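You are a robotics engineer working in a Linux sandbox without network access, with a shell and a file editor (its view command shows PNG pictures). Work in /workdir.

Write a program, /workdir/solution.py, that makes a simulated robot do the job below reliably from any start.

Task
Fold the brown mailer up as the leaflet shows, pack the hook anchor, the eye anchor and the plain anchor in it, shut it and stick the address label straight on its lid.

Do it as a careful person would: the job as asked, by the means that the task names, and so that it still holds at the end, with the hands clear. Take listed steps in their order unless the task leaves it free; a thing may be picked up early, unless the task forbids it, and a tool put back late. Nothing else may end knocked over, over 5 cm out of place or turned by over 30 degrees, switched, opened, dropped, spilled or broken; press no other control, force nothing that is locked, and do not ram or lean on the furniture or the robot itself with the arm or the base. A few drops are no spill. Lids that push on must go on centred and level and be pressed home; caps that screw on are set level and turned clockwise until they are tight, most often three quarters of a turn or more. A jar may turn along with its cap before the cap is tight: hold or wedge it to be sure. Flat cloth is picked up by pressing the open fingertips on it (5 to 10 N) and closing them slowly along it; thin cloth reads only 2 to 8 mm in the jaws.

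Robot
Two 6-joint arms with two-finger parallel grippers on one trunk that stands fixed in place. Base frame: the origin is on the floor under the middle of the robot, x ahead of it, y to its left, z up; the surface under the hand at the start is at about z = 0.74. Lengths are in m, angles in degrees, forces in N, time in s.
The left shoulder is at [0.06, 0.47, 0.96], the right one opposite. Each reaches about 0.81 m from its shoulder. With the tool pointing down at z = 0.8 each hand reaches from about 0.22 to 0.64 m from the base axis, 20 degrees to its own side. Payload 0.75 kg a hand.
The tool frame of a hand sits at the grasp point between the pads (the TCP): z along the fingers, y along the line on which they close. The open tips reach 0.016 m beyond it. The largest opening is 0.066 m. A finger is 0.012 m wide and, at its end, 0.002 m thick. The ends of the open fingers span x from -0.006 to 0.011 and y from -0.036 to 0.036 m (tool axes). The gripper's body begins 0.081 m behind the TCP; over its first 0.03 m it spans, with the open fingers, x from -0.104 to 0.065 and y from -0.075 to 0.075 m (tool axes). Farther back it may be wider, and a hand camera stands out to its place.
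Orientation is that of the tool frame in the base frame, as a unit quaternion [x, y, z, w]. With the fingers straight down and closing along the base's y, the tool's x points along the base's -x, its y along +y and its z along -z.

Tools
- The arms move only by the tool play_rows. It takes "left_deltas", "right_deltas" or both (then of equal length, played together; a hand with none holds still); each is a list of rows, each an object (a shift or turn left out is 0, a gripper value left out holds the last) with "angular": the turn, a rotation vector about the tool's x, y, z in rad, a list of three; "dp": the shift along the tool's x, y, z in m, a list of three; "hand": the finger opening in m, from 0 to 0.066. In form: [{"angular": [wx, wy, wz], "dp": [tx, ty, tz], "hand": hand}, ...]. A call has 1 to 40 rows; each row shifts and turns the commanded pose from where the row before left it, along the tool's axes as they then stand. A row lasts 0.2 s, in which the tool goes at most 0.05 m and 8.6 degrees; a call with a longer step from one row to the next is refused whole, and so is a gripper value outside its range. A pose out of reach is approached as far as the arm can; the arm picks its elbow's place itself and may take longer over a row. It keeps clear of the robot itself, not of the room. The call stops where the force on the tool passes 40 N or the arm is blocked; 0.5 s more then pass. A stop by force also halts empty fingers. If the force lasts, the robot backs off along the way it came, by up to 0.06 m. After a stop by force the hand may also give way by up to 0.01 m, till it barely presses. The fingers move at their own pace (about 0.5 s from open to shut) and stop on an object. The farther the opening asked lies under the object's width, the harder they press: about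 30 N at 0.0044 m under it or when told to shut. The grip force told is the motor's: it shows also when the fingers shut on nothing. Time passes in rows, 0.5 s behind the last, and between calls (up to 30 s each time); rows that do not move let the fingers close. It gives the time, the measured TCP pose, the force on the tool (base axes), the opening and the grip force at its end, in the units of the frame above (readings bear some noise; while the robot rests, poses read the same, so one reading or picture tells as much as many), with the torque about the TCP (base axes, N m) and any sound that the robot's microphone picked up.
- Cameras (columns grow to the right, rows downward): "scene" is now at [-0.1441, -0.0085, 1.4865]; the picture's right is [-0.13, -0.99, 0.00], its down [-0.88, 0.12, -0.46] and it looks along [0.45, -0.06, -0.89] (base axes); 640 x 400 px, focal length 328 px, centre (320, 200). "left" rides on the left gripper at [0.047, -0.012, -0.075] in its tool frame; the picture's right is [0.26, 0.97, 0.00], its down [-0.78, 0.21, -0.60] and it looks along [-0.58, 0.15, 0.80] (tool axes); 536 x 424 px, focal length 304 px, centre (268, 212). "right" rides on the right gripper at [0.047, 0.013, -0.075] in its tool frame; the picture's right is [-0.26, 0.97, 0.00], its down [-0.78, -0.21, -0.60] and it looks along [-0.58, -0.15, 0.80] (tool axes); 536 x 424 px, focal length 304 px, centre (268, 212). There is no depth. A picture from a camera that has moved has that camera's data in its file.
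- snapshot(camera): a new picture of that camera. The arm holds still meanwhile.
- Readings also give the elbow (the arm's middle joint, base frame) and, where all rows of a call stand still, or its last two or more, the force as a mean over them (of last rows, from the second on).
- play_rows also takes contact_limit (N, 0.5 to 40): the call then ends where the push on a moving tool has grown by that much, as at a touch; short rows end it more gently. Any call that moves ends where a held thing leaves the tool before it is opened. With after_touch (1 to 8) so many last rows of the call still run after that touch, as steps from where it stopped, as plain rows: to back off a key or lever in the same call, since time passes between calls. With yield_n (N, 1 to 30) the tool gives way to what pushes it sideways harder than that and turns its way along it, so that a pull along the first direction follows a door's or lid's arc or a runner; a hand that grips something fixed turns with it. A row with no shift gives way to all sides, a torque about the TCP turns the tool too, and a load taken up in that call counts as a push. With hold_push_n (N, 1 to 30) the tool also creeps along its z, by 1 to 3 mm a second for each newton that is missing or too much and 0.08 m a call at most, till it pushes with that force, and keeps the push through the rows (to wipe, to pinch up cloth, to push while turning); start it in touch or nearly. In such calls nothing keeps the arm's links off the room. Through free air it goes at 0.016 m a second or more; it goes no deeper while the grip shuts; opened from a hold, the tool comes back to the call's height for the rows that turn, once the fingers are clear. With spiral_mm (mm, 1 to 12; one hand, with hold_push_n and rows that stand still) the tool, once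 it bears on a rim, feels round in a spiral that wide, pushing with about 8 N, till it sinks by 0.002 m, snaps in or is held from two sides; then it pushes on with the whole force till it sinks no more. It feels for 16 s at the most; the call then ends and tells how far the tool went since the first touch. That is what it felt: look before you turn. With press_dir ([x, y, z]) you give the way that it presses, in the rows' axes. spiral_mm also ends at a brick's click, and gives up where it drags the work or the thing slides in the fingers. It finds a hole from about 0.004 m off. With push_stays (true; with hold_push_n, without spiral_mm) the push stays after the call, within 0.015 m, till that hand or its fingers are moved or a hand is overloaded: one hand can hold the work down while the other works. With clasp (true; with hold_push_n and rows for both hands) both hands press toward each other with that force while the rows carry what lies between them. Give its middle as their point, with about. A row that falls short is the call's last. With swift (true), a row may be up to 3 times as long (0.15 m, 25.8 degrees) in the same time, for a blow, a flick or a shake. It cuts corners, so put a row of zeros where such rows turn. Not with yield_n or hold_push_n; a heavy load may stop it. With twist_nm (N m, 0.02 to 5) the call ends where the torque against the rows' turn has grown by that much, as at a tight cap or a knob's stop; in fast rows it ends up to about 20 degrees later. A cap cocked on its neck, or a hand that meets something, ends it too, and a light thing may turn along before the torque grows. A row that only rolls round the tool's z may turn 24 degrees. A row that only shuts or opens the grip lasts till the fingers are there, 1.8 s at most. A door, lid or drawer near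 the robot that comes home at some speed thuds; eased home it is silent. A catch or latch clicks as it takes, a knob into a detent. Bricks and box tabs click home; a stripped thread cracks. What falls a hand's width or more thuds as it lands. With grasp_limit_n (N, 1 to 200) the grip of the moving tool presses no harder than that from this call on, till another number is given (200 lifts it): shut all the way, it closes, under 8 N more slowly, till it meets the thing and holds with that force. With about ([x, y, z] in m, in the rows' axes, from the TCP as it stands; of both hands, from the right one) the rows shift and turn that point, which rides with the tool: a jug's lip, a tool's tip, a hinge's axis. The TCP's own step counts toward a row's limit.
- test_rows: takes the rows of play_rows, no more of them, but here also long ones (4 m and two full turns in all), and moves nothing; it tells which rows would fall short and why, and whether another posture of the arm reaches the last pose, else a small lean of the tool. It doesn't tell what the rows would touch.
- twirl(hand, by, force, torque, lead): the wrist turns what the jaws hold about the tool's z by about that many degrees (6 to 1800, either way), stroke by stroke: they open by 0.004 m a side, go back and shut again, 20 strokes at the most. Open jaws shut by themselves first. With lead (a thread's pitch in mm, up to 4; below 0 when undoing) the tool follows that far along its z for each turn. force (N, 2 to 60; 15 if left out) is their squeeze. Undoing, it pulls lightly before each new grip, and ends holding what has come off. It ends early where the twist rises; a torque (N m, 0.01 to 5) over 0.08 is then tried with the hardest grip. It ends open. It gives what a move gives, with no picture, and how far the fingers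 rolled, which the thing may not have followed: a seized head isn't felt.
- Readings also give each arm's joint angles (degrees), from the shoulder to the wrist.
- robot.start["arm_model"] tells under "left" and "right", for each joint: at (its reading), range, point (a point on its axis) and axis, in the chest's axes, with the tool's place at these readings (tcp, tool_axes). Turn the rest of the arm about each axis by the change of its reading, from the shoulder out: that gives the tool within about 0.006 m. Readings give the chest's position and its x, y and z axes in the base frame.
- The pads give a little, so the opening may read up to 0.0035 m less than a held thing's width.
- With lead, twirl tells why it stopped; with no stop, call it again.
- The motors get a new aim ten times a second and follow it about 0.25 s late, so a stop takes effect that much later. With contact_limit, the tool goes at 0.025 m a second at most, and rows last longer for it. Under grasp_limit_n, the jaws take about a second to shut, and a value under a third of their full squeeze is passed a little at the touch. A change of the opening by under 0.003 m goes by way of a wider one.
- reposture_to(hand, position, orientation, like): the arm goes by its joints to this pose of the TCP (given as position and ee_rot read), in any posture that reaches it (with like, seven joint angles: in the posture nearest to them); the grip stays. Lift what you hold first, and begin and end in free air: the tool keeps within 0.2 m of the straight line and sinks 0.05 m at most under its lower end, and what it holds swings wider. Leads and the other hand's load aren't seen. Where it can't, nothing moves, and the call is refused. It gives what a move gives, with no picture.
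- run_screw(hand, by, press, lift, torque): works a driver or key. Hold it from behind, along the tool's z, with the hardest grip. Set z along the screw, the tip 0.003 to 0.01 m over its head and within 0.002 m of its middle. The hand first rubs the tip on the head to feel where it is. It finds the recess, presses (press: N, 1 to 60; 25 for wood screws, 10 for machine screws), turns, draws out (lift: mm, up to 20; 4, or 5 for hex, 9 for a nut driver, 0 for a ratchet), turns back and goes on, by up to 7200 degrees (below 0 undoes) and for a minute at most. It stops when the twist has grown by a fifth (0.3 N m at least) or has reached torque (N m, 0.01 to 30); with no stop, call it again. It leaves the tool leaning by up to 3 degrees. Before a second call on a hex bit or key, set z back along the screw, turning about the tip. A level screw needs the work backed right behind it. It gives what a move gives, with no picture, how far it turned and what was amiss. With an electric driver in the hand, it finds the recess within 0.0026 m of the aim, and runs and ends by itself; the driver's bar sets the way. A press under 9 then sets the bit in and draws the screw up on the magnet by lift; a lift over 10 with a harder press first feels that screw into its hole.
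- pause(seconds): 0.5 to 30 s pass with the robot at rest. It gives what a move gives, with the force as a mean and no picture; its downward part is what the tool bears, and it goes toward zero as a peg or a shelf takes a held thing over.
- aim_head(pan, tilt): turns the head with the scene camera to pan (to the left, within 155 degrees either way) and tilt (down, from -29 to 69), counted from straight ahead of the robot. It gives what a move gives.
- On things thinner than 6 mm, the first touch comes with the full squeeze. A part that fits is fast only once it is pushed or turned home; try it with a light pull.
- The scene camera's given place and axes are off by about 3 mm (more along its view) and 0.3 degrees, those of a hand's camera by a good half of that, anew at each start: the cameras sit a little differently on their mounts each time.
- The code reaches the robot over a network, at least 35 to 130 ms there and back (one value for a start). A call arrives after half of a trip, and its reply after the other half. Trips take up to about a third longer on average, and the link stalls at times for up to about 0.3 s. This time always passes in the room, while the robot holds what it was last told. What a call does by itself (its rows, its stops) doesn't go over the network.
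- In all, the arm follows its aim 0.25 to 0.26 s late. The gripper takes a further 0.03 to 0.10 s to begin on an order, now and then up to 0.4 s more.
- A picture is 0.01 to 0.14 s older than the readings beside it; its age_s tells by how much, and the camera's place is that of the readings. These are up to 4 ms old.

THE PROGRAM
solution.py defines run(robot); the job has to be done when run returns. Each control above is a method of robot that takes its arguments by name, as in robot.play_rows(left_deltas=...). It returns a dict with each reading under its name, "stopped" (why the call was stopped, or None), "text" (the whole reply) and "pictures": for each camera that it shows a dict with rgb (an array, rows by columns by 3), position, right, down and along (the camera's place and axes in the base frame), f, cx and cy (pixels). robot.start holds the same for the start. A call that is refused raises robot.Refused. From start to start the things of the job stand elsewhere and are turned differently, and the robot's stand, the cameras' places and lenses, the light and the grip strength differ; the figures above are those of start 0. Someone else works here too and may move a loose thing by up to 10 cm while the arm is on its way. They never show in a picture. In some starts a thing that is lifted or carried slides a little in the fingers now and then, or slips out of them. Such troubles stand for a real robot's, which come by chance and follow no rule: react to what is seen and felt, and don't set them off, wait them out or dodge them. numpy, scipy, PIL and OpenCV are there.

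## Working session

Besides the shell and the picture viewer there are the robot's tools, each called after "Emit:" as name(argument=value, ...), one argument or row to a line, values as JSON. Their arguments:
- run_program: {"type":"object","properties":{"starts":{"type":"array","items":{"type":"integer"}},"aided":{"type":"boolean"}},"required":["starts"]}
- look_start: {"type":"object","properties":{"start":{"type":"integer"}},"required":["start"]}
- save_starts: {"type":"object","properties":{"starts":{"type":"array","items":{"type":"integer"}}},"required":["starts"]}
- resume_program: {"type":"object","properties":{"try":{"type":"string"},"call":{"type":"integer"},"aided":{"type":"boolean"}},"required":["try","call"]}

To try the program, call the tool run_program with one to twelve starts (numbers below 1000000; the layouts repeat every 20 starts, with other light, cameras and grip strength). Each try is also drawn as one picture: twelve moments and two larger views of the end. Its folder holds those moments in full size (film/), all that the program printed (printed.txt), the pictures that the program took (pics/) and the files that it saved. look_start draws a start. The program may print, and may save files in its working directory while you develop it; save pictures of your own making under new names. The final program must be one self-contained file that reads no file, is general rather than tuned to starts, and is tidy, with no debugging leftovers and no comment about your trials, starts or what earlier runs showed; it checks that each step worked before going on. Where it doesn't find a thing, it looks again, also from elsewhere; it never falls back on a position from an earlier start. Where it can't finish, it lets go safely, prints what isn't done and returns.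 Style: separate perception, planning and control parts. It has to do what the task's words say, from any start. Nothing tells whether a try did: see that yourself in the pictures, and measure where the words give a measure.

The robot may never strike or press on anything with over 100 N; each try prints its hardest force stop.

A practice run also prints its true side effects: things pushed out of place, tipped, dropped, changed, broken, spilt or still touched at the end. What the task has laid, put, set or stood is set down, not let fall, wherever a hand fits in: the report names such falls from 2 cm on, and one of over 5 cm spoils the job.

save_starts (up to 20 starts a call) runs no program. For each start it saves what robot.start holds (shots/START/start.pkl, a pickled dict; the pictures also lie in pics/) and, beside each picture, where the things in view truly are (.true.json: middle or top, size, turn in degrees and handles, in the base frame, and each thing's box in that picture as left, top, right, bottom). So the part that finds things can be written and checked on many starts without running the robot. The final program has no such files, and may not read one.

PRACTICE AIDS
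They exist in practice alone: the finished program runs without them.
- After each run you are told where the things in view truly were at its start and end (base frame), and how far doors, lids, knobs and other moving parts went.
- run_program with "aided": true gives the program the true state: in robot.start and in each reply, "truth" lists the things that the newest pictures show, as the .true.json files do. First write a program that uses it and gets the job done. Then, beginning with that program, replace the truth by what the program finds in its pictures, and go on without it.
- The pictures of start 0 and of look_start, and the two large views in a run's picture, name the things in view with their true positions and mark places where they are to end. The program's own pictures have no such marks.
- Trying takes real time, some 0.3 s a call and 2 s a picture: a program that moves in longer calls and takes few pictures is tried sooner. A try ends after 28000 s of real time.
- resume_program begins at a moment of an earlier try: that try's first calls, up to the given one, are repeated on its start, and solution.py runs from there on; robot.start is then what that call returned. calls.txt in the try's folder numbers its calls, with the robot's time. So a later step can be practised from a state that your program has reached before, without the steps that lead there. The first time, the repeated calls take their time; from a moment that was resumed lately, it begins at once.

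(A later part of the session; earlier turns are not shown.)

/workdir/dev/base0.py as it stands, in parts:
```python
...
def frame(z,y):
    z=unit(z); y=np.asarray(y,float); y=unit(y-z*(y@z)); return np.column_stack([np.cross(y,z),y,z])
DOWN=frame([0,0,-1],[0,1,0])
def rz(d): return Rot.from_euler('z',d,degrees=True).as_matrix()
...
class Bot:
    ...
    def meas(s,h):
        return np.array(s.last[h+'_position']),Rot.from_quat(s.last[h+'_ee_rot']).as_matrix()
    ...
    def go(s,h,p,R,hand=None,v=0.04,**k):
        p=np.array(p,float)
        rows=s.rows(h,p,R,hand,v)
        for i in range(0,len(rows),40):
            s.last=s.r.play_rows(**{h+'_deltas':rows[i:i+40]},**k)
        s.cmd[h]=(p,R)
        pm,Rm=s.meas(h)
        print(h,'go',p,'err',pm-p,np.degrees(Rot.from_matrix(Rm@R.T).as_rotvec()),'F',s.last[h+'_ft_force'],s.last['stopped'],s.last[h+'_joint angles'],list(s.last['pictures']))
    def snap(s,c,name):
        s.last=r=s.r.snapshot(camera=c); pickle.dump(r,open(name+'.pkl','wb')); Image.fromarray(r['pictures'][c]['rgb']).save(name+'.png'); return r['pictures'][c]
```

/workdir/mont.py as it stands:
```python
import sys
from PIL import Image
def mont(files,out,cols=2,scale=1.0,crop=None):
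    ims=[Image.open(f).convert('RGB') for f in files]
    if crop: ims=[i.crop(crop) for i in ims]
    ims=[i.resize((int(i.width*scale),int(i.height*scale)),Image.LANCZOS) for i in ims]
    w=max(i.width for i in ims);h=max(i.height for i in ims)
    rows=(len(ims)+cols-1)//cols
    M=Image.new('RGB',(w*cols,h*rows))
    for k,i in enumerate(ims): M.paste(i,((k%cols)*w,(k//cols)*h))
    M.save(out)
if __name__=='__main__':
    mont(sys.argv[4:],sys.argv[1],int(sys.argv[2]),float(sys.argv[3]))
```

Emit:
run_program(
  starts=[0],
  aided=true,
)

```text
start 0: the program ran to its end; ended at 20 s after 20 calls; force stops 0; side effects: none; picture: runs/002_start0/film.png
truly, at the start (base frame, m): brown mailer middle [0.329, 0.023, 0.741], turned -116.0 degrees; hook anchor middle [0.398, -0.319, 0.755], turned -89.0 degrees; brown mailer inside top [0.332, 0.021, 0.743], turned -116.0 degrees; eye anchor middle [0.463, -0.319, 0.755], turned -90.0 degrees; plain anchor middle [0.529, -0.3, 0.756], turned -90.0 degrees; address label middle [0.513, 0.257, 0.815], turned -82.0 degrees; brown mailer front wall middle [0.252, 0.06, 0.741], turned to 0.0 degrees (shut 90.0, open 0.0); brown mailer left front ear middle [0.306, 0.167, 0.741], turned to -0.0 degrees (shut 90.0, open 0.0); brown mailer left outer wall middle [0.385, 0.137, 0.741], turned to -0.0 degrees (shut 90.0, open 0.0); brown mailer back wall middle [0.406, -0.015, 0.741], turned to -0.0 degrees (shut 90.0, open 0.0); brown mailer right outer wall middle [0.273, -0.092, 0.741], turned to -0.0 degrees (shut 90.0, open 0.0); brown mailer left wall top middle [0.399, 0.166, 0.741], turned to 0.0 degrees (shut 90.0, open 0.0); brown mailer right wall top middle [0.258, -0.121, 0.741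], turned to 0.0 degrees (shut 90.0, open 0.0); orange sample tray middle [0.462, -0.315, 0.748], turned -90.0 degrees; brown mailer left back ear middle [0.457, 0.093, 0.741], turned to 0.0 degrees (shut 90.0, open 0.0); brown mailer right back ear middle [0.352, -0.122, 0.741], turned to 0.0 degrees (shut 90.0, open 0.0)
truly, at the end (base frame, m): brown mailer middle [0.329, 0.023, 0.741], turned -116.0 degrees; hook anchor middle [0.398, -0.319, 0.755], turned -89.0 degrees; brown mailer inside top [0.332, 0.021, 0.743], turned -116.0 degrees; eye anchor middle [0.463, -0.319, 0.755], turned -90.0 degrees; plain anchor middle [0.529, -0.3, 0.756], turned -90.0 degrees; address label middle [0.513, 0.257, 0.815], turned -82.0 degrees; orange sample tray middle [0.462, -0.315, 0.748], turned -90.0 degrees; teal t-shirt middle [0.577, 0.519, 0.777]; brown mailer right inner wall middle [0.244, -0.149, 0.741], turned to 0.0 degrees (shut 90.0, open 0.0); blue shorts middle [0.582, -0.509, 0.772]; brown mailer right wall top middle [0.258, -0.121, 0.741], turned to 0.0 degrees (shut 90.0, open 0.0); brown mailer right back ear middle [0.352, -0.122, 0.741], turned to 0.0 degrees (shut 90.0, open 0.0); brown mailer right lid wing middle [0.434, -0.149, 0.741], turned to 0.0 degrees (shut 90.0, open 0.0); brown mailer right outer wall middle [0.273, -0.092, 0.741], turned to -0.0 degrees (shut 90.0, open 0.0); label feeder middle [0.556, 0.263, 0.777], turned -82.0 degrees
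truly, parts that move: brown mailer front wall turns from 90 (shut) to 0 (open) degrees: 0 at the start, 0 to 0 on the way, 0 at the end; brown mailer left front ear turns from 90 (shut) to 0 (open) degrees: -0 at the start, -0 to -0 on the way, -0 at the end; brown mailer left outer wall turns from 90 (shut) to 0 (open) degrees: -0 at the start, -0 to -0 on the way, -0 at the end; brown mailer back wall turns from 90 (shut) to 0 (open) degrees: -0 at the start, -0 to -0 on the way, -0 at the end; brown mailer right outer wall turns from 90 (shut) to 0 (open) degrees: -0 at the start, -0 to -0 on the way, -0 at the end; brown mailer left wall top turns from 90 (shut) to 0 (open) degrees: 0 at the start, 0 to 0 on the way, 0 at the end; brown mailer right wall top turns from 90 (shut) to 0 (open) degrees: 0 at the start, 0 to 0 on the way, 0 at the end; brown mailer left back ear turns from 90 (shut) to 0 (open) degrees: 0 at the start, 0 to 0 on the way, 0 at the end
0.023, 0.741], 'size': [0.196, 0.113, 0.003], 'yaw': -116.0, 'tilt': 0, 'foot_top_z': [0.74, 0.743]}, {'name': 'hook anchor', 'centre': [0.398, -0.319, 0.755], 'size': [0.116, 0.038, 0.021], 'yaw': -89.0, 'tilt': 8, 'foot_top_z': [0.736, 0.773]}, {'name': 'brown mailer inside', 'top': [0.332, 0.021, 0.743], 'size': [0.152, 0.086], 'yaw': -116.0}, {'name': 'eye anchor', 'centre': [0.463, -0.319, 0.755], 'size': [0.116, 0.04, 0.021], 'yaw': -90.0, 'tilt': 8, 'foot_top_z': [0.736, 0.773]}, {'name': 'plain anchor', 'centre': [0.529, -0.3, 0.756], 'size': [0.08, 0.02, 0.021], 'yaw': -90.0, 'tilt': 5, 'foot_top_z': [0.745, 0.767]}, {'name': 'address label', 'centre': [0.513, 0.257, 0.815], 'size': [0.055, 0.08, 0.0], 'yaw': -82.0, 'tilt': 0, 'foot_top_z': [0.815, 0.816]}, {'name': 'orange sample tray', 'centre':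 [0.462, -0.315, 0.748], 'size': [0.17, 0.215, 0.016], 'yaw': -90.0, 'tilt': 0, 'foot_top_z': [0.74, 0.756]}, {'name': 'teal t-shirt', 'centre': [0.577, 0.519, 0.777], 'corners': [[0.493, 0.564, 0.744], [0.473, 0.448, 0.745], [0.599, 0.44, 0.748], [0.683, 0.572, 0.746]], 'top_z': 0.864}, {'name': 'brown mailer right inner wall', 'centre': [0.244, -0.149, 0.741], 'handles': [[0.235, -0.168, 0.741]], 'moves': 'turns', 'axis': [-0.9, 0.44, 0.0], 'pivot': [0.257, -0.124, 0.741], 'now': 0.0, 'shut_open': [90.0, 0.0]}, {'name': 'blue shorts', 'centre': [0.582, -0.509, 0.772], 'corners': [[0.661, -0.419, 0.743], [0.525, -0.421, 0.745], [0.511, -0.585, 0.755], [0.687, -0.558, 0.753]], 'top_z': 0.855}, {'name': 'brown mailer right wall top', 'centre': [0.258, -0.121, 0.741], 'moves': 'turns', 'axis': [-0.9, 0.44, 0.0], 'pivot': [0.26, -0.118, 0.741], 'now': 0.0, 'shut_open': [90.0, 0.0]}, {'name': 'brown mailer right back ear', 'centre': [0.352, -0.122, 0.741], 'handles': [[0.34, -0.138, 0.741]], 'moves': 'turns', 'axis': [-0.9, 0.44, 0.0], 'pivot': [0.364, -0.1, 0.741], 'now': 0.0, 'shut_open': [90.0, 0.0]}, {'name': 'brown mailer right lid wing', 'centre': [0.434, -0.149, 0.741], 'handles': [[0.436, -0.172, 0.741]], 'moves': 'turns', 'axis': [-0.9, 0.44, 0.0], 'pivot': [0.441, -0.129, 0.741], 'now': 0.0, 'shut_open': [90.0, 0.0]}, {'name': 'brown mailer right outer wall', 'centre': [0.273, -0.092, 0.741], 'moves': 'turns', 'axis': [-0.9, 0.44, 0.0], 'pivot': [0.286, -0.066, 0.741], 'now': -0.0, 'shut_open': [90.0, 0.0]}, {'name': 'label feeder', 'centre': [0.556, 0.263, 0.777], 'size': [0.12, 0.118, 0.075], 'yaw': -82.0, 'tilt': 0, 'foot_top_z': [0.74, 0.815]}]
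```

```bash
cd /workdir/runs/002_start0; ls . pics film; head -c 5000 printed.txt; cat calls.txt | head -30; python3 -c "
import sys; sys.path.insert(0,'/workdir')
from PIL import Image
from mont import mont
for n in ['leaf1','leaf2','leaf3','leaf4']:
    Image.open(n+'.png').rotate(180).save('/workdir/v/'+n+'.png')
mont(['/workdir/v/leaf%d.png'%i for i in (1,2,3,4)],'/workdir/v/a.png',2,1.7)
mont(['top1.png','top2.png','lab1.png','lab2.png'],'/workdir/v/b.png',2,1.7)
"
```

```text
.:
calls.txt
film
film.png
lab1.pkl
lab1.png
lab2.pkl
lab2.png
leaf1.pkl
leaf1.png
leaf2.pkl
leaf2.png
leaf3.pkl
leaf3.png
leaf4.pkl
leaf4.png
pics
printed.txt
sc1.pkl
sc1.png
solution.py
top1.pkl
top1.png
top2.pkl
top2.png

film:
00_0s.png
01_0s.png
02_6s.png
03_6s.png
04_12s.png
05_12s.png
06_18s.png
07_18s.png
08_20s.png
09_20s.png
10_20s.png
11_20s.png

pics:
000_left.json
000_left.png
000_right.json
000_right.png
000_scene.json
000_scene.png
003_left.json
003_left.png
005_left.json
005_left.png
008_left.json
008_left.png
010_left.json
010_left.png
012_left.json
012_left.png
015_left.json
015_left.png
017_left.json
017_left.png
019_left.json
019_left.png
023_scene.json
023_scene.png
['Refused', '__class__', '__delattr__', '__dict__', '__dir__', '__doc__', '__eq__', '__firstlineno__', '__format__', '__ge__', '__getattr__', '__getattribute__', '__getstate__', '__gt__', '__hash__', '__init__', '__init_subclass__', '__le__', '__lt__', '__module__', '__ne__', '__new__', '__reduce__', '__reduce_ex__', '__repr__', '__setattr__', '__sizeof__', '__static_attributes__', '__str__', '__subclasshook__', '__weakref__', '_answer', '_n', 'start']
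right go [ 0.3  -0.4   1.05] err [0.0016 0.0002 0.0023] [ 0.      0.     -0.3438] F [5.4, 2.9, 3.3] None [16.2, -20.3, 0.0, 112.2, 0.0, 88.2, 16.4] []
clock: 1.2
left_position: [0.2842, 0.0559, 1.0388]
left_ee_rot: [0.002, 1.0, 0.011, -0.004]
left_ft_force: [-1.7, 3.2, -0.8]
left_torque: [-0.15, 0.04, -0.03]
left_width: 0.0661
left_grip_force: 0.0
left_joint angles: [61.6, 24.2, 0.0, 60.2, -0.1, 97.0, 61.4]
left_elbow: [0.1412, 0.3169, 1.2077]
right_position: [0.3016, -0.3998, 1.0523]
right_ee_rot: [0.003, 1.0, 0.0, 0.0]
right_ft_force: [5.4, 2.9, 3.3]
right_torque: [-0.09, 0.07, -0.15]
right_width: 0.0661
right_grip_force: 0.1
right_joint angles: [16.2, -20.3, 0.0, 112.2, 0.0, 88.2, 16.4]
right_elbow: [0.014, -0.4787, 1.2634]
right joints allow a turn about the tool's z of: [160.0, -190.0]
chest position: [0.0, 0.0002, 0.96]
chest axes: [[1.0, 0.0, 0.0], [0.0, 1.0, 0.0], [0.0, 0.0, 1.0]]
head pan, tilt: [-7.7, 62.7]
left go [0.42 0.   0.98] err [0.0009 0.0007 0.0042] [-0.2994  0.5887  0.124 ] F [-3.3, 5.1, 1.3] None [64.7, 35.2, 0.0, 63.2, -43.6, 66.3, 77.8] []
left go [0.52 0.   0.94] err [-0.0004 -0.0003  0.0004] [-0.0877  0.4393  0.2118] F [-10.7, 15.9, -1.4] None [55.8, 50.6, 0.0, 43.6, -40.2, 63.7, 67.1] []
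left go [0.56 0.07 0.92] err [-0.0002 -0.0022 -0.0138] [ 0.5115  1.4185 -0.0364] F [12.6, -13.7, -1.9] None [48.1, 44.6, 0.0, 61.0, -42.0, 50.6, 68.4] []
left go [ 0.56 -0.07  0.92] err [-0.0002  0.0614  0.0029] [-0.8731  0.1836  0.0106] F [0.3, 1.3, 1.8] None [53.0, 67.0, 0.0, 14.8, -36.1, 70.8, 57.0] []
left go [0.3  0.05 0.98] err [ 0.0008  0.0589 -0.0061] [0.1438 0.1662 0.0749] F [9.8, -11.4, 0.3] None [45.4, 32.3, 0.0, 66.2, 25.3, 106.3, 47.3] []
left go [0.3  0.05 0.88] err [-0.0005  0.059   0.0053] [-0.8344 -0.3056  0.0226] F [0.1, -0.6, 3.3] None [45.4, 36.6, 0.0, 76.1, 24.5, 92.6, 40.6] []
left go [0.42 0.26 0.92] err [ 0.0015  0.0593 -0.0065] [-0.7793  1.136   0.2983] F [10.8, -3.8, -1.1] None [20.3, 18.2, 0.0, 94.8, 4.8, 77.3, 19.0] []
left go [0.4  0.26 0.84] err [ 0.0006  0.0616 -0.003 ] [-0.6441  1.113   0.3521] F [7.6, -3.6, -4.8] None [28.0, 9.6, 0.0, 127.6, -18.4, 27.0, 43.7] []
left go [0.3  0.45 1.05] err [-0.0031  0.0628 -0.0115] [-1.7187  0.6875  0.2292] F [0.2, -0.5, -5.2] None [-11.4, -21.5, 0.0, 115.9, 1.5, 86.7, -11.4] []
clock: 19.4
left_position: [0.2967, 0.5127, 1.0401]
left_ee_rot: [-0.001, 1.0, -0.015, -0.007]
left_ft_force: [-0.9, -1.2, -3.8]
left_torque: [0.01, -0.1, 0.09]
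left_width: 0.0661
left_grip_force: 0.0
left_joint angles: [-11.4, -21.5, 0.0, 115.6, 1.5, 87.1, -11.5]
left_elbow: [0.0068, 0.4588, 1.2615]
right_position: [0.2993, -0.4007, 1.0504]
right_ee_rot: [0.002, 1.0, 0.0, -0.002]
right_ft_force: [2.7, 3.5, 1.4]
right_torque: [0.01, -0.01, -0.08]
right_width: 0.0661
right_grip_force: 0.2
right_joint angles: [16.1, -20.6, 0.0, 112.8, 0.1, 88.0, 16.2]
right_elbow: [0.0114, -0.4812, 1.2621]
chest position: [0.0, 0.0002, 0.96]
chest axes: [[1.0, 0.0, 0.0], [0.0, 1.0, 0.0], [0.0, 0.0, 1.0]]
head pan, tilt: [-0.1, 50.0] []
taken
[{'name': 'brown mailer', 'centre': [0.329, 0.023, 0.741], 'size': [0.196, 0.113, 0.003], 'yaw': -116.0, 'tilt': 0, 'foot_top_z': [0.74, 0.743]}, {'name': 'hook anchor', 'centre': [0.398, -0.319, 0.755], 'size': [0.116, 0.038, 0.021], 'yaw': -89.0, 'tilt': 8, 'foot_top_z': [0.736, 0.773]}, {'name': 'brown mailer inside', 'top': [0.332, 0.021, 0.743], 'size': [0.152, 0.086], 'yaw': -116.0}, {'name': 'eye anchor', 'centre': [0.463, -0.319, 0.755], 'size': [0.116, 0.04, 0.021], 'yaw': -90.0, 'tilt': 8, 'foot_top_z': [0.736, 0.773]}, {'name': 'plain anchor', 'centre': [0.529, -0.3, 0.756], 'size': [0.08, 0.02, 0.021], 'yaw': -90.0, 'tilt': 5, 'foot_top_z': [0.745, 0.767]}, {'name': 'address label', 'centre': [0.513, 0.257, 0.815], 'size': [0.055, 0.08, 0.0], 'yaw': -82.0, 'tilt': 0, 'foot_top_z': [0.815, 0.816]}, {'name': 'orange sample tray', 'centre': [0.462, -0.315, 0.748], 'size': [0.17, 0.215, 0.016], 'yaw': -90.0, 'tilt': 0, 'foot_top_z': [0.74, 0.756]}, {'name': 'teal t-shirt', 'centre': [0.577, 0.519, 0.777], 'corners': [[0.493, 0.564, 0.744], [0.473, 0.448, 0.745], [0.599, 0.44, 0.748], [0.683, 0.572, 0.746]], 'top_z': 0.864}, {'name': 'brown mailer right inner wall', 'centre': [0.244, -0.149, 0.741], 'handles':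 [[0.235, -0.168, 0.741]], 'moves': 'turns', 'axis': [-0.9, 0.44, 0.0], 'pivot': [0.257, -0.124, 0.741], 'now': 0.0, 'shut_open': [90.0, 0.0]}, {'name': 'blue shorts', 'centre': [0.582, -0.509, 0.772], 'corners': [[0.661, -0.419, 0.743], [0.525, -0.421, 0.745], [0.511, -0.585, 1 1.2 s play_rows
2 3.2 s play_rows
3 3.2 s snapshot
4 4.6 s play_rows
5 4.6 s snapshot
6 6.0 s play_rows
7 6.1 s snapshot
8 7.5 s play_rows
9 7.6 s snapshot
10 10.6 s play_rows
11 10.6 s snapshot
12 12.0 s play_rows
13 12.1 s snapshot
14 14.2 s play_rows
15 14.3 s snapshot
16 15.8 s play_rows
17 15.9 s snapshot
18 18.2 s play_rows
19 19.4 s aim_head
20 19.6 s snapshot
```

View /workdir/v/a.png

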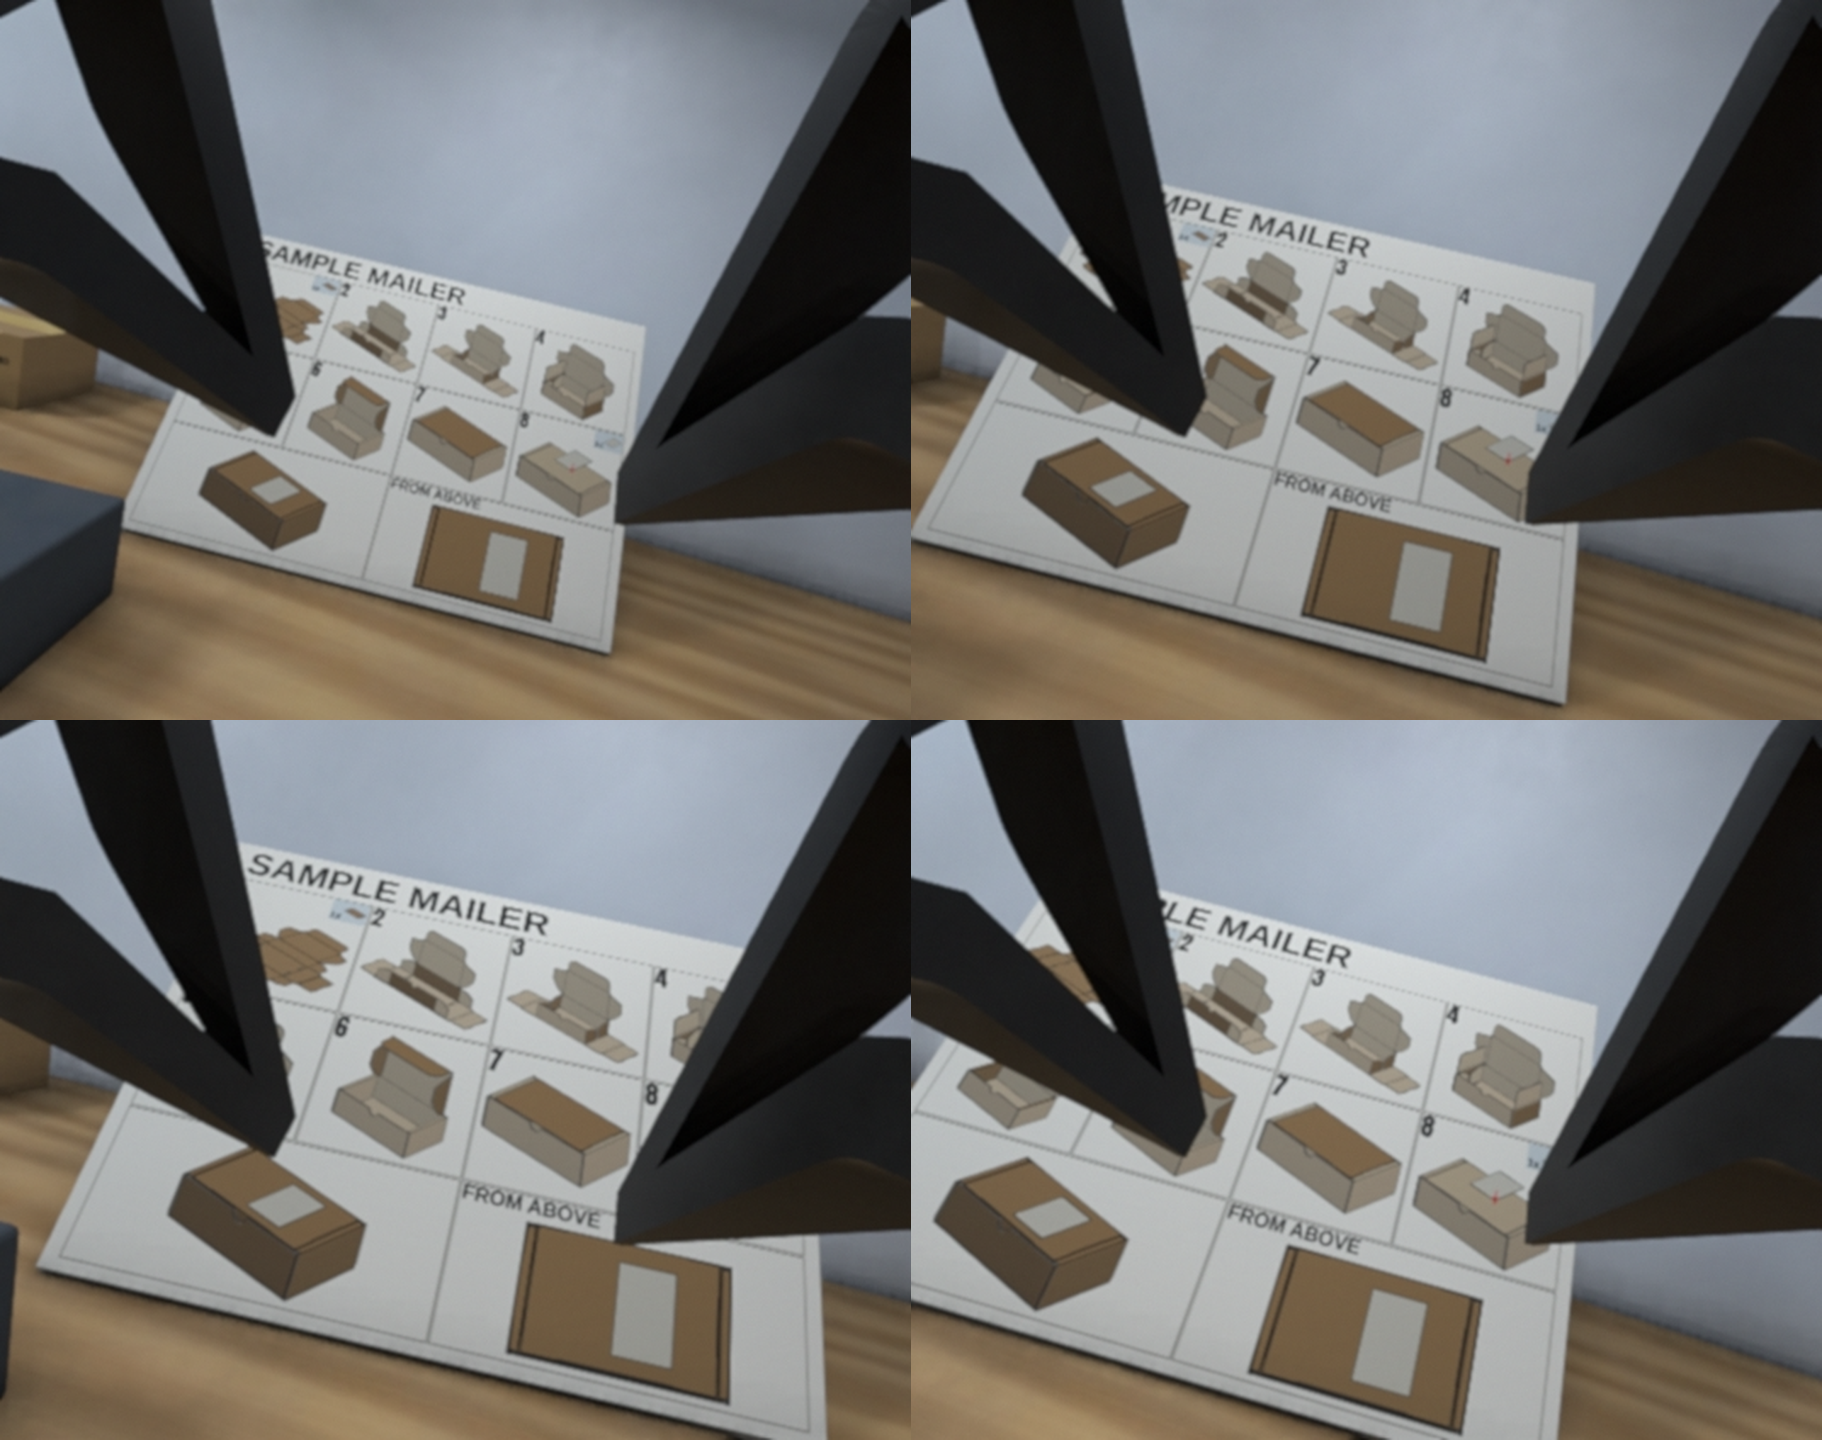

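View /workdir/v/b.png

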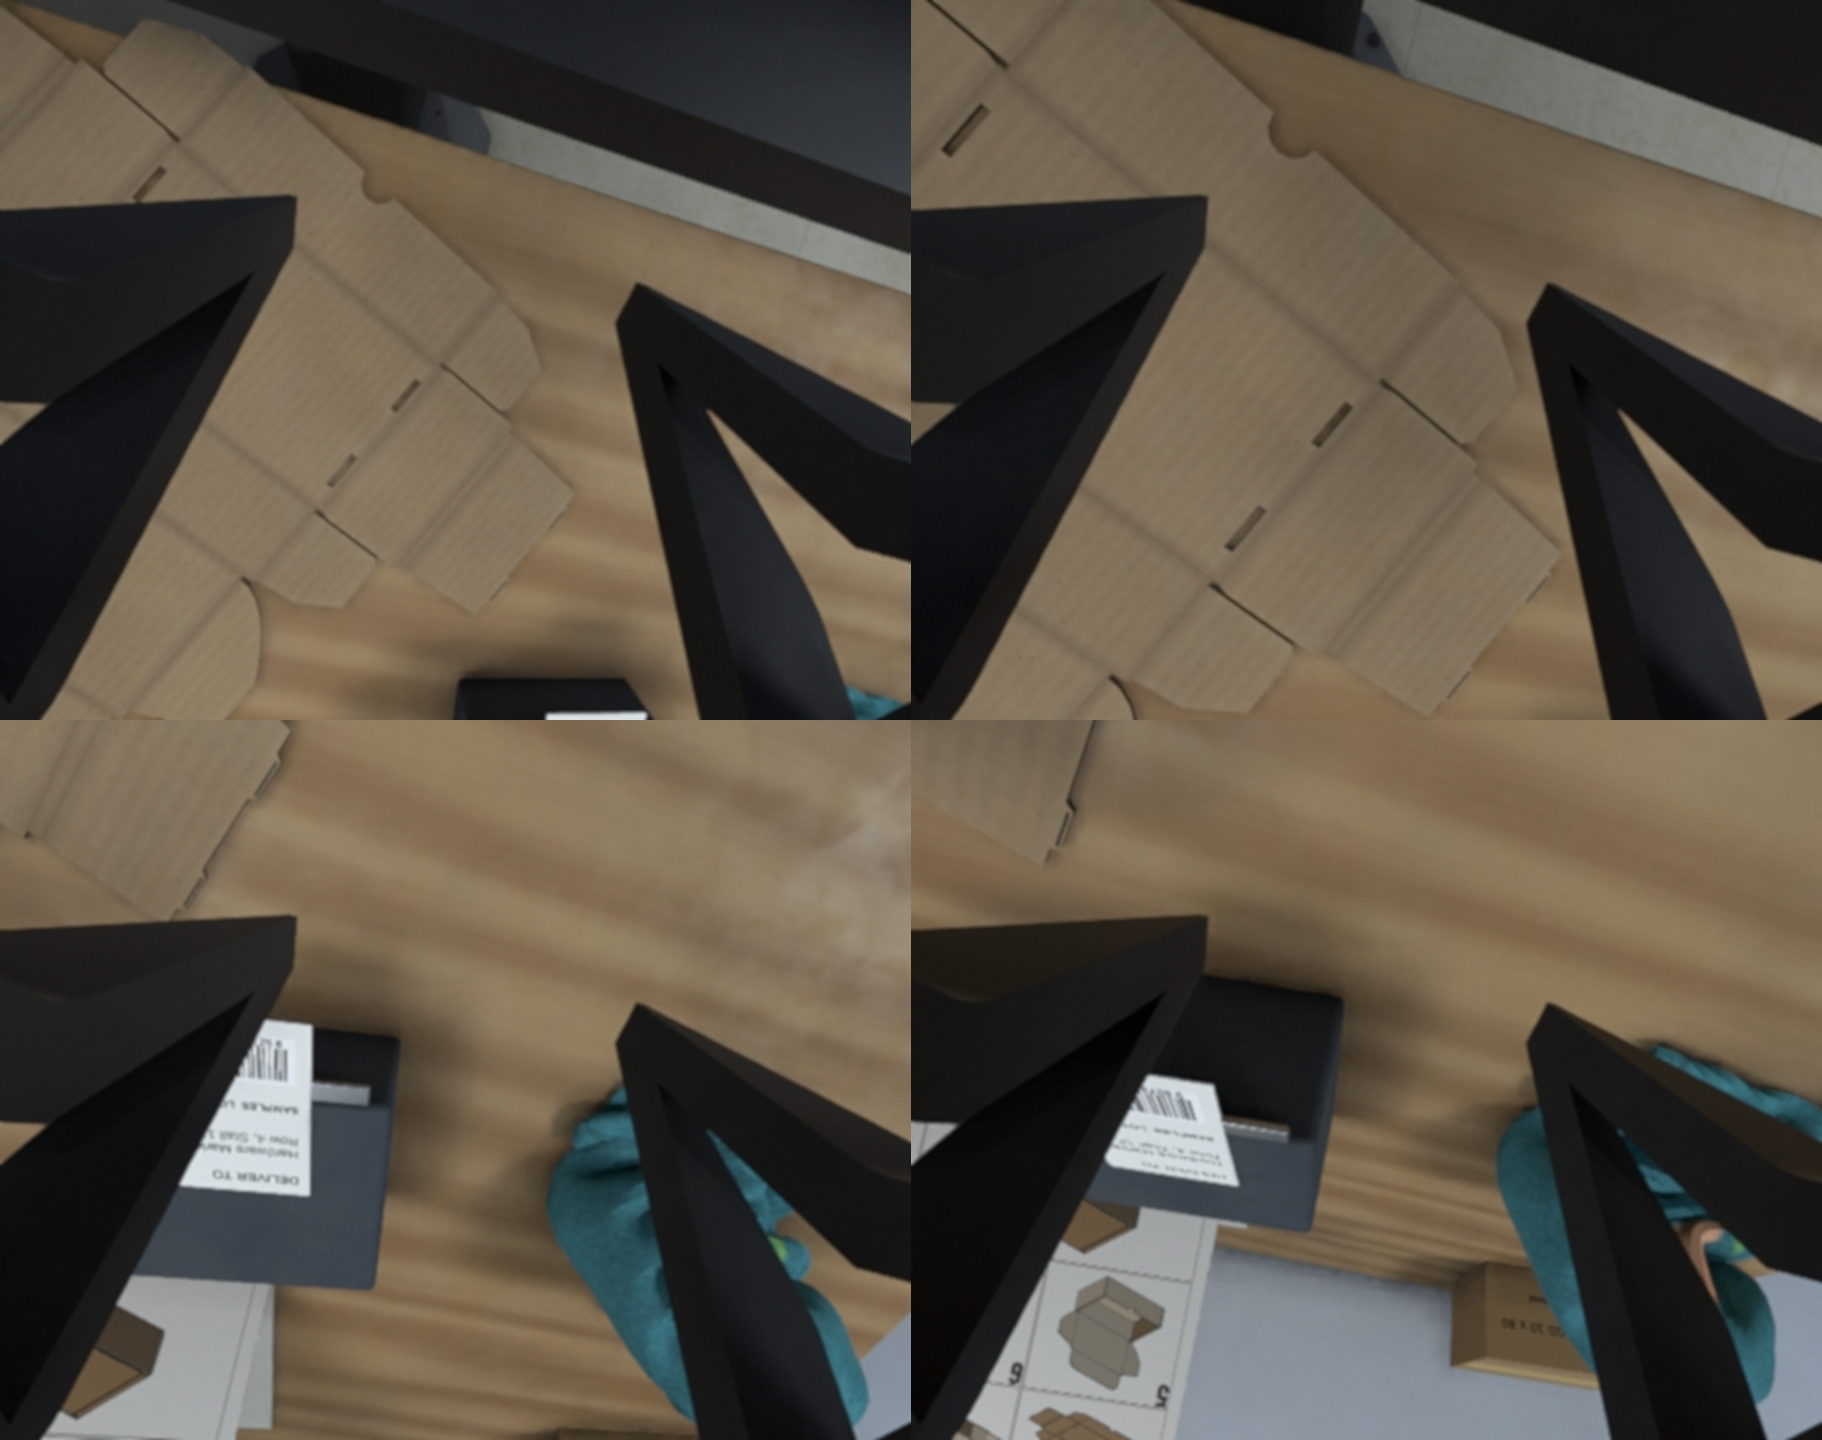

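View /workdir/runs/002_start0/film.png

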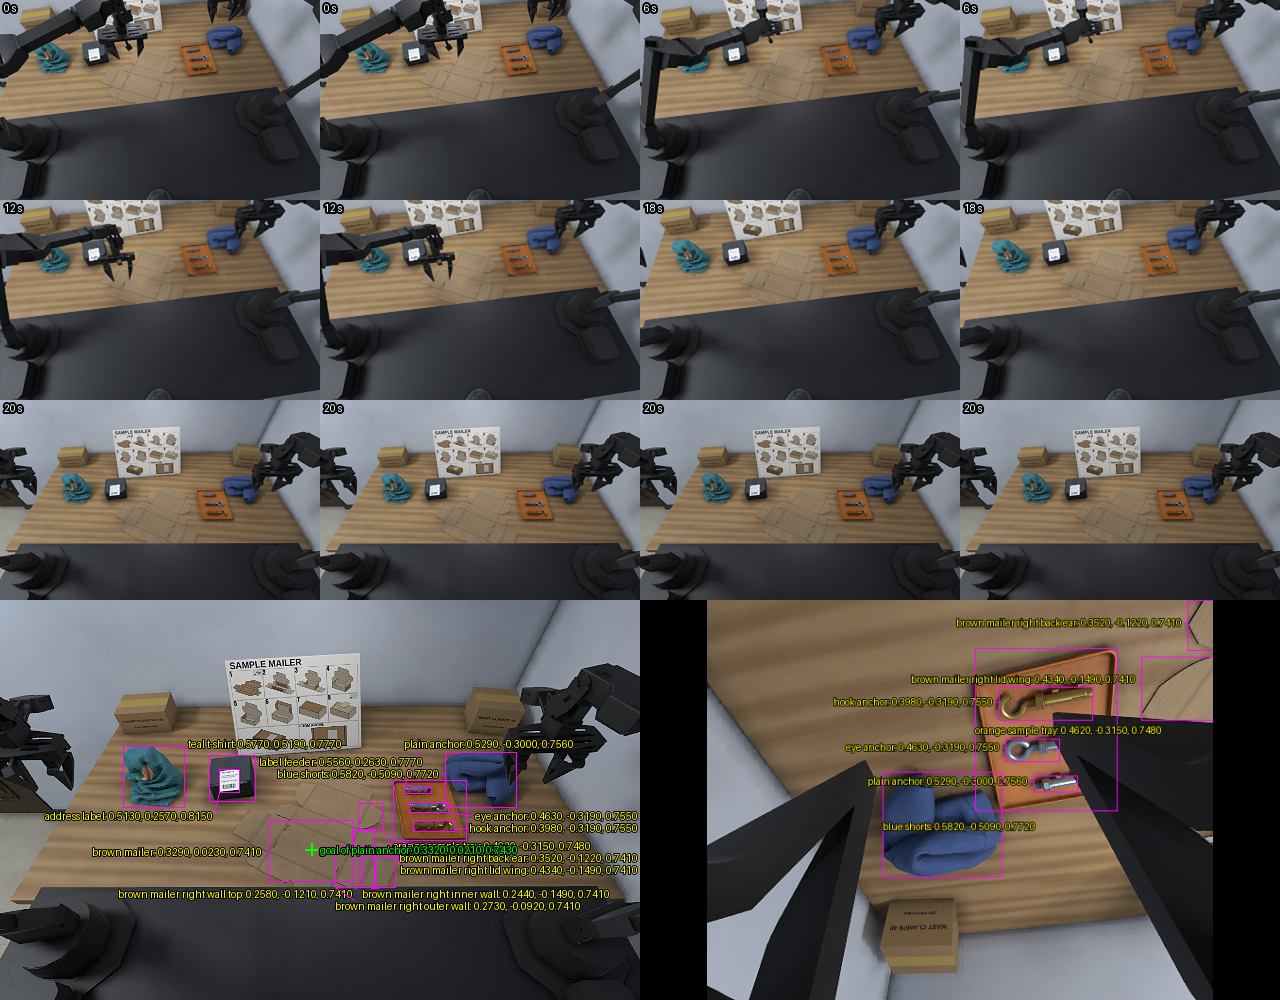

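```bash
cd /workdir; cat dev/base0.py > solution.py; cat >> solution.py <<'E'
def run(robot):
    b=Bot(robot)
    b.go('left',[0.3,0.25,1.0],DOWN)
    RL=frame([0,-np.cos(.6),-np.sin(.6)],[1,0,0])
    if RL[2,0]>0: RL=frame([0,-np.cos(.6),-np.sin(.6)],[-1,0,0])
    b.go('left',[0.37,0.07,0.90],RL)
    b.go('right',[0.35,-0.1,0.86],DOWN)
    b.snap('left','g0')
    b.go('right',[0.35,-0.1,0.86],rz(90)@DOWN)
    b.snap('left','g90')
    b.go('right',[0.35,-0.1,0.86],rz(90)@DOWN,hand=0)
    b.snap('left','g90c')
    b.go('right',[0.35,-0.1,0.86],rz(45)@DOWN,hand=0)
    b.snap('left','g45c')
    b.go('right',[0.35,-0.1,0.86],rz(-90)@DOWN,hand=0.066)
    b.snap('left','gm90')
    b.go('right',[0.35,-0.1,0.86],DOWN,hand=0.0)
    b.snap('right','rc')
    print([t['name'] for t in b.last['truth']])
    r=robot.test_rows(right_deltas=[{'dp':[0,0.3,0]}]); print(r)
    r=robot.test_rows(right_deltas=[{'dp':[-0.6,0,0]}]); print(r['text'])
    b.go('left',[0.3,0.35,1.0],DOWN)
    b.go('right',[0.33,0.02,0.80],DOWN,hand=0.0)
    print(b.last.keys(), len(b.last.get('truth',[])))
    b.go('right',[0.33,0.02,0.73],DOWN,hand=0.0,contact_limit=4)
    print(b.last['text'])
    for i in range(3):
        b.last=robot.play_rows(right_deltas=[{'dp':[0,0,0]}]*3); print(b.meas('right')[0],b.last['right_ft_force'])
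    for i in range(4):
        b.last=robot.play_rows(right_deltas=[{'dp':[0,0,0.003]}]+[{}]*2); print(b.meas('right')[0],b.last['right_ft_force'])
    for i in range(6):
        b.last=robot.play_rows(right_deltas=[{'dp':[0,0,-0.005]}]+[{}]*2); print(b.meas('right')[0],b.last['right_ft_force'])
    b.last=robot.play_rows(right_deltas=[{}]*10,hold_push_n=6,push_stays=True); print(b.last['text'])
    b.snap('right','rc2')
E
python3 -c "import mujoco" 2>&1 | tail -1; which gcc g++ cc; python3 --version
```

```text
Python 3.13.15which: no gcc in (/usr/local/sbin:/usr/local/bin:/usr/sbin:/usr/bin:/sbin:/bin)
which: no g++ in (/usr/local/sbin:/usr/local/bin:/usr/sbin:/usr/bin:/sbin:/bin)
which: no cc in (/usr/local/sbin:/usr/local/bin:/usr/sbin:/usr/bin:/sbin:/bin)
```

Emit:
run_program(
  starts=[0],
  aided=true,
)

```text
start 0: the program ran to its end; ended at 47 s after 34 calls; force stops 0; side effects: parcel is still touched; picture: runs/003_start0/film.png
truly, at the start (base frame, m): brown mailer middle [0.329, 0.023, 0.741], turned -116.0 degrees; hook anchor middle [0.398, -0.319, 0.755], turned -89.0 degrees; brown mailer inside top [0.332, 0.021, 0.743], turned -116.0 degrees; eye anchor middle [0.463, -0.319, 0.755], turned -90.0 degrees; plain anchor middle [0.529, -0.3, 0.756], turned -90.0 degrees; address label middle [0.513, 0.257, 0.815], turned -82.0 degrees; brown mailer front wall middle [0.252, 0.06, 0.741], turned to 0.0 degrees (shut 90.0, open 0.0); brown mailer left front ear middle [0.306, 0.167, 0.741], turned to -0.0 degrees (shut 90.0, open 0.0); brown mailer left outer wall middle [0.385, 0.137, 0.741], turned to -0.0 degrees (shut 90.0, open 0.0); brown mailer back wall middle [0.406, -0.015, 0.741], turned to -0.0 degrees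 (shut 90.0, open 0.0); brown mailer right outer wall middle [0.273, -0.092, 0.741], turned to -0.0 degrees (shut 90.0, open 0.0); brown mailer left wall top middle [0.399, 0.166, 0.741], turned to 0.0 degrees (shut 90.0, open 0.0); brown mailer right wall top middle [0.258, -0.121, 0.741], turned to 0.0 degrees (shut 90.0, open 0.0); orange sample tray middle [0.462, -0.315, 0.748], turned -90.0 degrees; brown mailer left back ear middle [0.457, 0.093, 0.741], turned to 0.0 degrees (shut 90.0, open 0.0); brown mailer right back ear middle [0.352, -0.122, 0.741], turned to 0.0 degrees (shut 90.0, open 0.0)
truly, at the end (base frame, m): brown mailer middle [0.329, 0.024, 0.741], turned -116.0 degrees; hook anchor middle [0.398, -0.319, 0.755], turned -89.0 degrees; brown mailer inside top [0.333, 0.023, 0.743], turned -116.0 degrees; eye anchor middle [0.463, -0.319, 0.755], turned -90.0 degrees; plain anchor middle [0.529, -0.3, 0.756], turned -90.0 degrees; address label middle [0.513, 0.257, 0.815], turned -82.0 degrees; brown mailer back wall middle [0.406, -0.013, 0.741], turned to 0.0 degrees (shut 90.0, open 0.0); brown mailer front wall middle [0.253, 0.062, 0.742], turned to 0.0 degrees (shut 90.0, open 0.0); brown mailer left outer wall middle [0.386, 0.139, 0.741], turned to 0.0 degrees (shut 90.0, open 0.0); brown mailer right outer wall middle [0.273, -0.09, 0.741], turned to 0.0 degrees (shut 90.0, open 0.0); brown mailer left back ear middle [0.458, 0.095, 0.742], turned to 0.0 degrees (shut 90.0, open 0.0); brown mailer left front ear middle [0.307, 0.169, 0.742], turned to 0.0 degrees (shut 90.0, open 0.0); brown mailer right back ear middle [0.352, -0.12, 0.741], turned to 0.0 degrees (shut 90.0, open 0.0); brown mailer left wall top middle [0.4, 0.168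, 0.742], turned to -0.0 degrees (shut 90.0, open 0.0); brown mailer right wall top middle [0.259, -0.119, 0.742], turned to -0.0 degrees (shut 90.0, open 0.0); brown mailer lid middle [0.482, -0.05, 0.741], turned to -0.0 degrees (shut 90.0, open 0.0)
truly, parts that move: brown mailer front wall turns from 90 (shut) to 0 (open) degrees: 0 at the start, 0 to 0 on the way, 0 at the end; brown mailer left front ear turns from 90 (shut) to 0 (open) degrees: -0 at the start, -0 to -0 on the way, 0 at the end; brown mailer left outer wall turns from 90 (shut) to 0 (open) degrees: -0 at the start, -0 to -0 on the way, 0 at the end; brown mailer back wall turns from 90 (shut) to 0 (open) degrees: -0 at the start, -0 to -0 on the way, 0 at the end; brown mailer right outer wall turns from 90 (shut) to 0 (open) degrees: -0 at the start, -0 to -0 on the way, 0 at the end; brown mailer left wall top turns from 90 (shut) to 0 (open) degrees: 0 at the start, 0 to 0 on the way, -0 at the end; brown mailer right wall top turns from 90 (shut) to 0 (open) degrees: 0 at the start, 0 to 0 on the way, -0 at the end; brown mailer left back ear turns from 90 (shut) to 0 (open) degrees: 0 at the start, 0 to 0 on the way, 0 at the end
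he commanded pose now lies on the row's line, as far along as the tool got [61.1, 56.4, 0.0, 56.4, -0.6, 67.0, 60.8] []
clock: 29.0
left_position: [0.2975, 0.3482, 0.9958]
left_ee_rot: [0.004, 1.0, -0.007, -0.008]
left_ft_force: [2.2, -2.2, 2.0]
left_torque: [0.1, 0.07, 0.01]
left_width: 0.0661
left_grip_force: 0.0
left_joint angles: [26.3, -15.6, 0.0, 119.0, 1.2, 77.1, 25.5]
left_elbow: [0.037, 0.4814, 1.2632]
right_position: [0.3327, 0.0194, 0.7605]
right_ee_rot: [-0.003, 1.0, -0.001, 0.005]
right_ft_force: [0.3, 0.6, 0.6]
right_torque: [0.05, -0.09, 0.02]
right_width: 0.0001
right_grip_force: 23.7
right_joint angles: [61.1, 56.4, 0.0, 56.4, -0.6, 67.0, 60.8]
right_elbow: [0.1998, -0.2218, 1.0744]
right joints allow a turn about the tool's z of: [110.0, -230.0]
chest position: [0.0, 0.0002, 0.96]
chest axes: [[1.0, 0.0, 0.0], [0.0, 1.0, 0.0], [0.0, 0.0, 1.0]]
head pan, tilt: [-7.7, 62.7]
stopped in row 2 (right hand): the force on the tool changed by as much as was asked; the commanded pose now lies on the row's line, as far along as the tool got
[0.3327 0.0194 0.7606] [0.1, 0.8, -0.4]
[0.3327 0.0194 0.7606] [0.5, 0.5, 1.1]
[0.3327 0.0193 0.7606] [0.5, -0.5, -0.9]
[0.3327 0.0194 0.7606] [-3.3, -6.6, 1.8]
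[0.333  0.0199 0.7605] [-5.4, -8.6, 5.4]
[0.3332 0.0205 0.7605] [-3.2, -7.2, 7.2]
[0.3336 0.0212 0.7604] [-7.8, -14.0, 10.2]
[0.3336 0.0213 0.7604] [-0.2, 1.7, 5.3]
[0.3331 0.0203 0.7605] [-3.7, -6.4, 1.0]
[0.3326 0.0191 0.7605] [1.6, 2.9, -1.8]
[0.332  0.0181 0.7608] [5.1, 6.5, -3.5]
[0.3316 0.0175 0.7648] [7.4, 14.8, -5.7]
[0.3316 0.0177 0.7694] [9.3, 14.6, -4.9]
clock: 46.6
left_position: [0.2966, 0.3485, 0.9952]
left_ee_rot: [0.004, 1.0, -0.007, -0.009]
left_ft_force: [0.8, 0.1, 0.5]
left_mean force: [1.17, -0.92, 0.52]
left_torque: [0.05, 0.03, 0.01]
left_width: 0.0661
left_grip_force: 0.0
left_joint angles: [26.2, -15.6, 0.0, 119.1, 1.2, 77.1, 25.5]
left_elbow: [0.037, 0.4814, 1.2632]
right_position: [0.334, 0.0218, 0.7603]
right_ee_rot: [-0.004, 1.0, 0.005, 0.008]
right_ft_force: [-3.9, -8.4, 10.7]
right_mean force: [1.42, 2.59, 2.19]
right_still pressing with: 6
right_torque: [-0.21, 0.16, -0.01]
right_width: 0.0001
right_grip_force: 22.4
right_joint angles: [61.1, 56.5, 0.0, 56.3, -0.5, 66.3, 60.8]
right_elbow: [0.1984, -0.2204, 1.0748]
right joints allow a turn about the tool's z of: [110.0, -230.0]
chest position: [-0.0001, 0.0001, 0.96]
chest axes: [[1.0, 0.0, 0.0001], [0.0, 1.0, 0.0001], [-0.0001, -0.0001, 1.0]]
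head pan, tilt: [-7.7, 62.7]
```

```bash
cd /workdir/runs/003_start0; python3 -c "import mujoco; print(mujoco.__version__)"; python3 -c "import matplotlib; print(matplotlib.__version__)" 2>&1 | tail -1;  python3 -c "import numba" 2>&1 | tail -1; head -n 16 printed.txt | cut -c1-900; python3 -c "
import sys; sys.path.insert(0,'/workdir')
from PIL import Image
from mont import mont
for n in ['g0','g90','g90c','g45c','gm90']:
    Image.open(n+'.png').rotate(180).save('/workdir/v/'+n+'.png')
mont(['/workdir/v/%s.png'%i for i in ['g0','g90','g90c','g45c','gm90']]+['rc2.png'],'/workdir/v/a.png',3,1.2)
"
```

```text
3.10.0
ModuleNotFoundError: No module named 'matplotlib'
ModuleNotFoundError: No module named 'numba'
left go [0.3  0.25 1.  ] err [-0.0007 -0.0024 -0.0007] [-0.3438  0.4584  0.    ] F [4.8, -5.2, 1.5] None [42.6, -4.8, 0.0, 107.2, 0.6, 77.8, 42.4] []
left go [0.37 0.07 0.9 ] err [-0.0046 -0.0003  0.0016] [-0.1889  0.211  -0.2945] F [-6.2, 4.2, 2.5] None [37.6, 21.6, 0.0, 111.1, 83.4, 41.5, -117.6] []
right go [ 0.35 -0.1   0.86] err [ 0.0022 -0.0055  0.0007] [-0.6875  0.      0.2292] F [-5.9, -8.3, 0.7] None [51.5, 29.5, 0.0, 86.4, -0.5, 64.7, 51.4] []
right go [ 0.35 -0.1   0.86] err [ 0.0029 -0.0027  0.0005] [-0.7293 -0.2431 -0.6483] F [-2.3, -4.6, 0.3] None [51.7, 29.9, 0.0, 85.9, -0.7, 64.6, -37.3] []
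right go [ 0.35 -0.1   0.86] err [ 0.0028 -0.0014  0.0004] [-0.3242 -0.3242 -0.3242] F [1.1, 1.9, 1.2] None [51.7, 29.9, 0.0, 85.9, -0.5, 64.4, -37.8] []
right go [ 0.35 -0.1   0.86] err [ 0.0027 -0.0016  0.0002] [-0.3799 -0.2814  0.6896] F [0.0, -1.3, 2.2] None [51.7, 29.9, 0.0, 85.9, -0.5, 64.4, 6.2] []
right go [ 0.35 -0.1   0.86] err [ 0.0031 -0.0011 -0.0001] [-0.3239 -0.3239  0.4049] F [-0.2, -1.5, 1.7] None [51.7, 29.9, 0.0, 86.0, -0.5, 64.1, 141.5] []
right go [ 0.35 -0.1   0.86] err [ 0.0029 -0.0018 -0.0001] [-0.5729 -0.3438 -0.4584] F [0.5, -0.7, 1.6] None [51.8, 29.9, 0.0, 85.9, -0.6, 64.3, 52.3] []
['brown mailer', 'hook anchor', 'brown mailer inside', 'eye anchor', 'plain anchor', 'address label', 'brown mailer right back ear', 'brown mailer right outer wall', 'brown mailer right lid wing', 'brown mailer right wall top', 'brown mailer back wall', 'brown mailer right inner wall', 'brown mailer left outer wall', 'brown mailer lid', 'brown mailer left back ear', 'brown mailer left wall top']
{'stopped': None, 'text': 'right hand would fall short: row 1 (row 1: the arm is stretched; short by 0.15 m and 0.0 degrees; no clear posture reaches the last pose from here)', 'right hand would fall short': 'row 1 (row 1: the arm is stretched; short by 0.15 m and 0.0 degrees; no clear posture reaches the last pose from here)', 'truth': [{'name': 'brown mailer', 'centre': [0.329, 0.023, 0.741], 'size': [0.196, 0.113, 0.003], 'yaw': -116.0, 'tilt': 0, 'foot_top_z': [0.74, 0.743]}, {'name': 'hook anchor', 'centre': [0.398, -0.319, 0.755], 'size': [0.116, 0.038, 0.021], 'yaw': -89.0, 'tilt': 8, 'foot_top_z': [0.736, 0.773]}, {'name': 'brown mailer inside', 'top': [0.332, 0.021, 0.743], 'size': [0.152, 0.086], 'yaw': -116.0}, {'name': 'eye anchor', 'centre': [0.463, -0.319, 0.755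], 'size': [0.116, 0.04, 0.021], 'yaw': -90.0, 'tilt': 8, 'foot_top_z': [0.736, 0.773]}, {'name': 'plain anchor', 
right hand would fall short: row 1 (row 1: joint 2 at its end (1 is at the shoulder); short by 0.424 m and 0.0 degrees; no clear posture reaches the last pose from here)
left go [0.3  0.35 1.  ] err [-0.0032 -0.0017 -0.0053] [-0.6875  1.1459 -0.5729] F [-1.0, -1.2, -5.2] None [26.4, -15.5, 0.0, 119.1, 1.1, 77.1, 25.5] []
right go [0.33 0.02 0.8 ] err [ 0.0005 -0.0049 -0.0034] [-0.6875 -0.2292  0.4584] F [-7.1, -13.4, 2.6] None [61.1, 52.4, 0.0, 56.9, -0.6, 71.2, 60.8] []
dict_keys(['stopped', 'text', 'clock', 'left_position', 'left_ee_rot', 'left_ft_force', 'left_torque', 'left_width', 'left_grip_force', 'left_joint angles', 'left_elbow', 'right_position', 'right_ee_rot', 'right_ft_force', 'right_torque', 'right_width', 'right_grip_force', 'right_joint angles', 'right_elbow', "right joints allow a turn about the tool's z of", 'chest position', 'chest axes', 'head pan, tilt', 'truth', 'pictures']) 16
right go [0.33 0.02 0.73] err [ 0.0027 -0.0006  0.0305] [-0.1146 -0.573   0.3438] F [0.3, 0.6, 0.6] stopped in row 2 (right hand): the force on the tool changed by as much as was asked; the commanded pose now lies on the row's line, as far along as the tool got [61.1, 56.4, 0.0, 56.4, -0.6, 67.0, 60.8] []
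clock: 29.0
```

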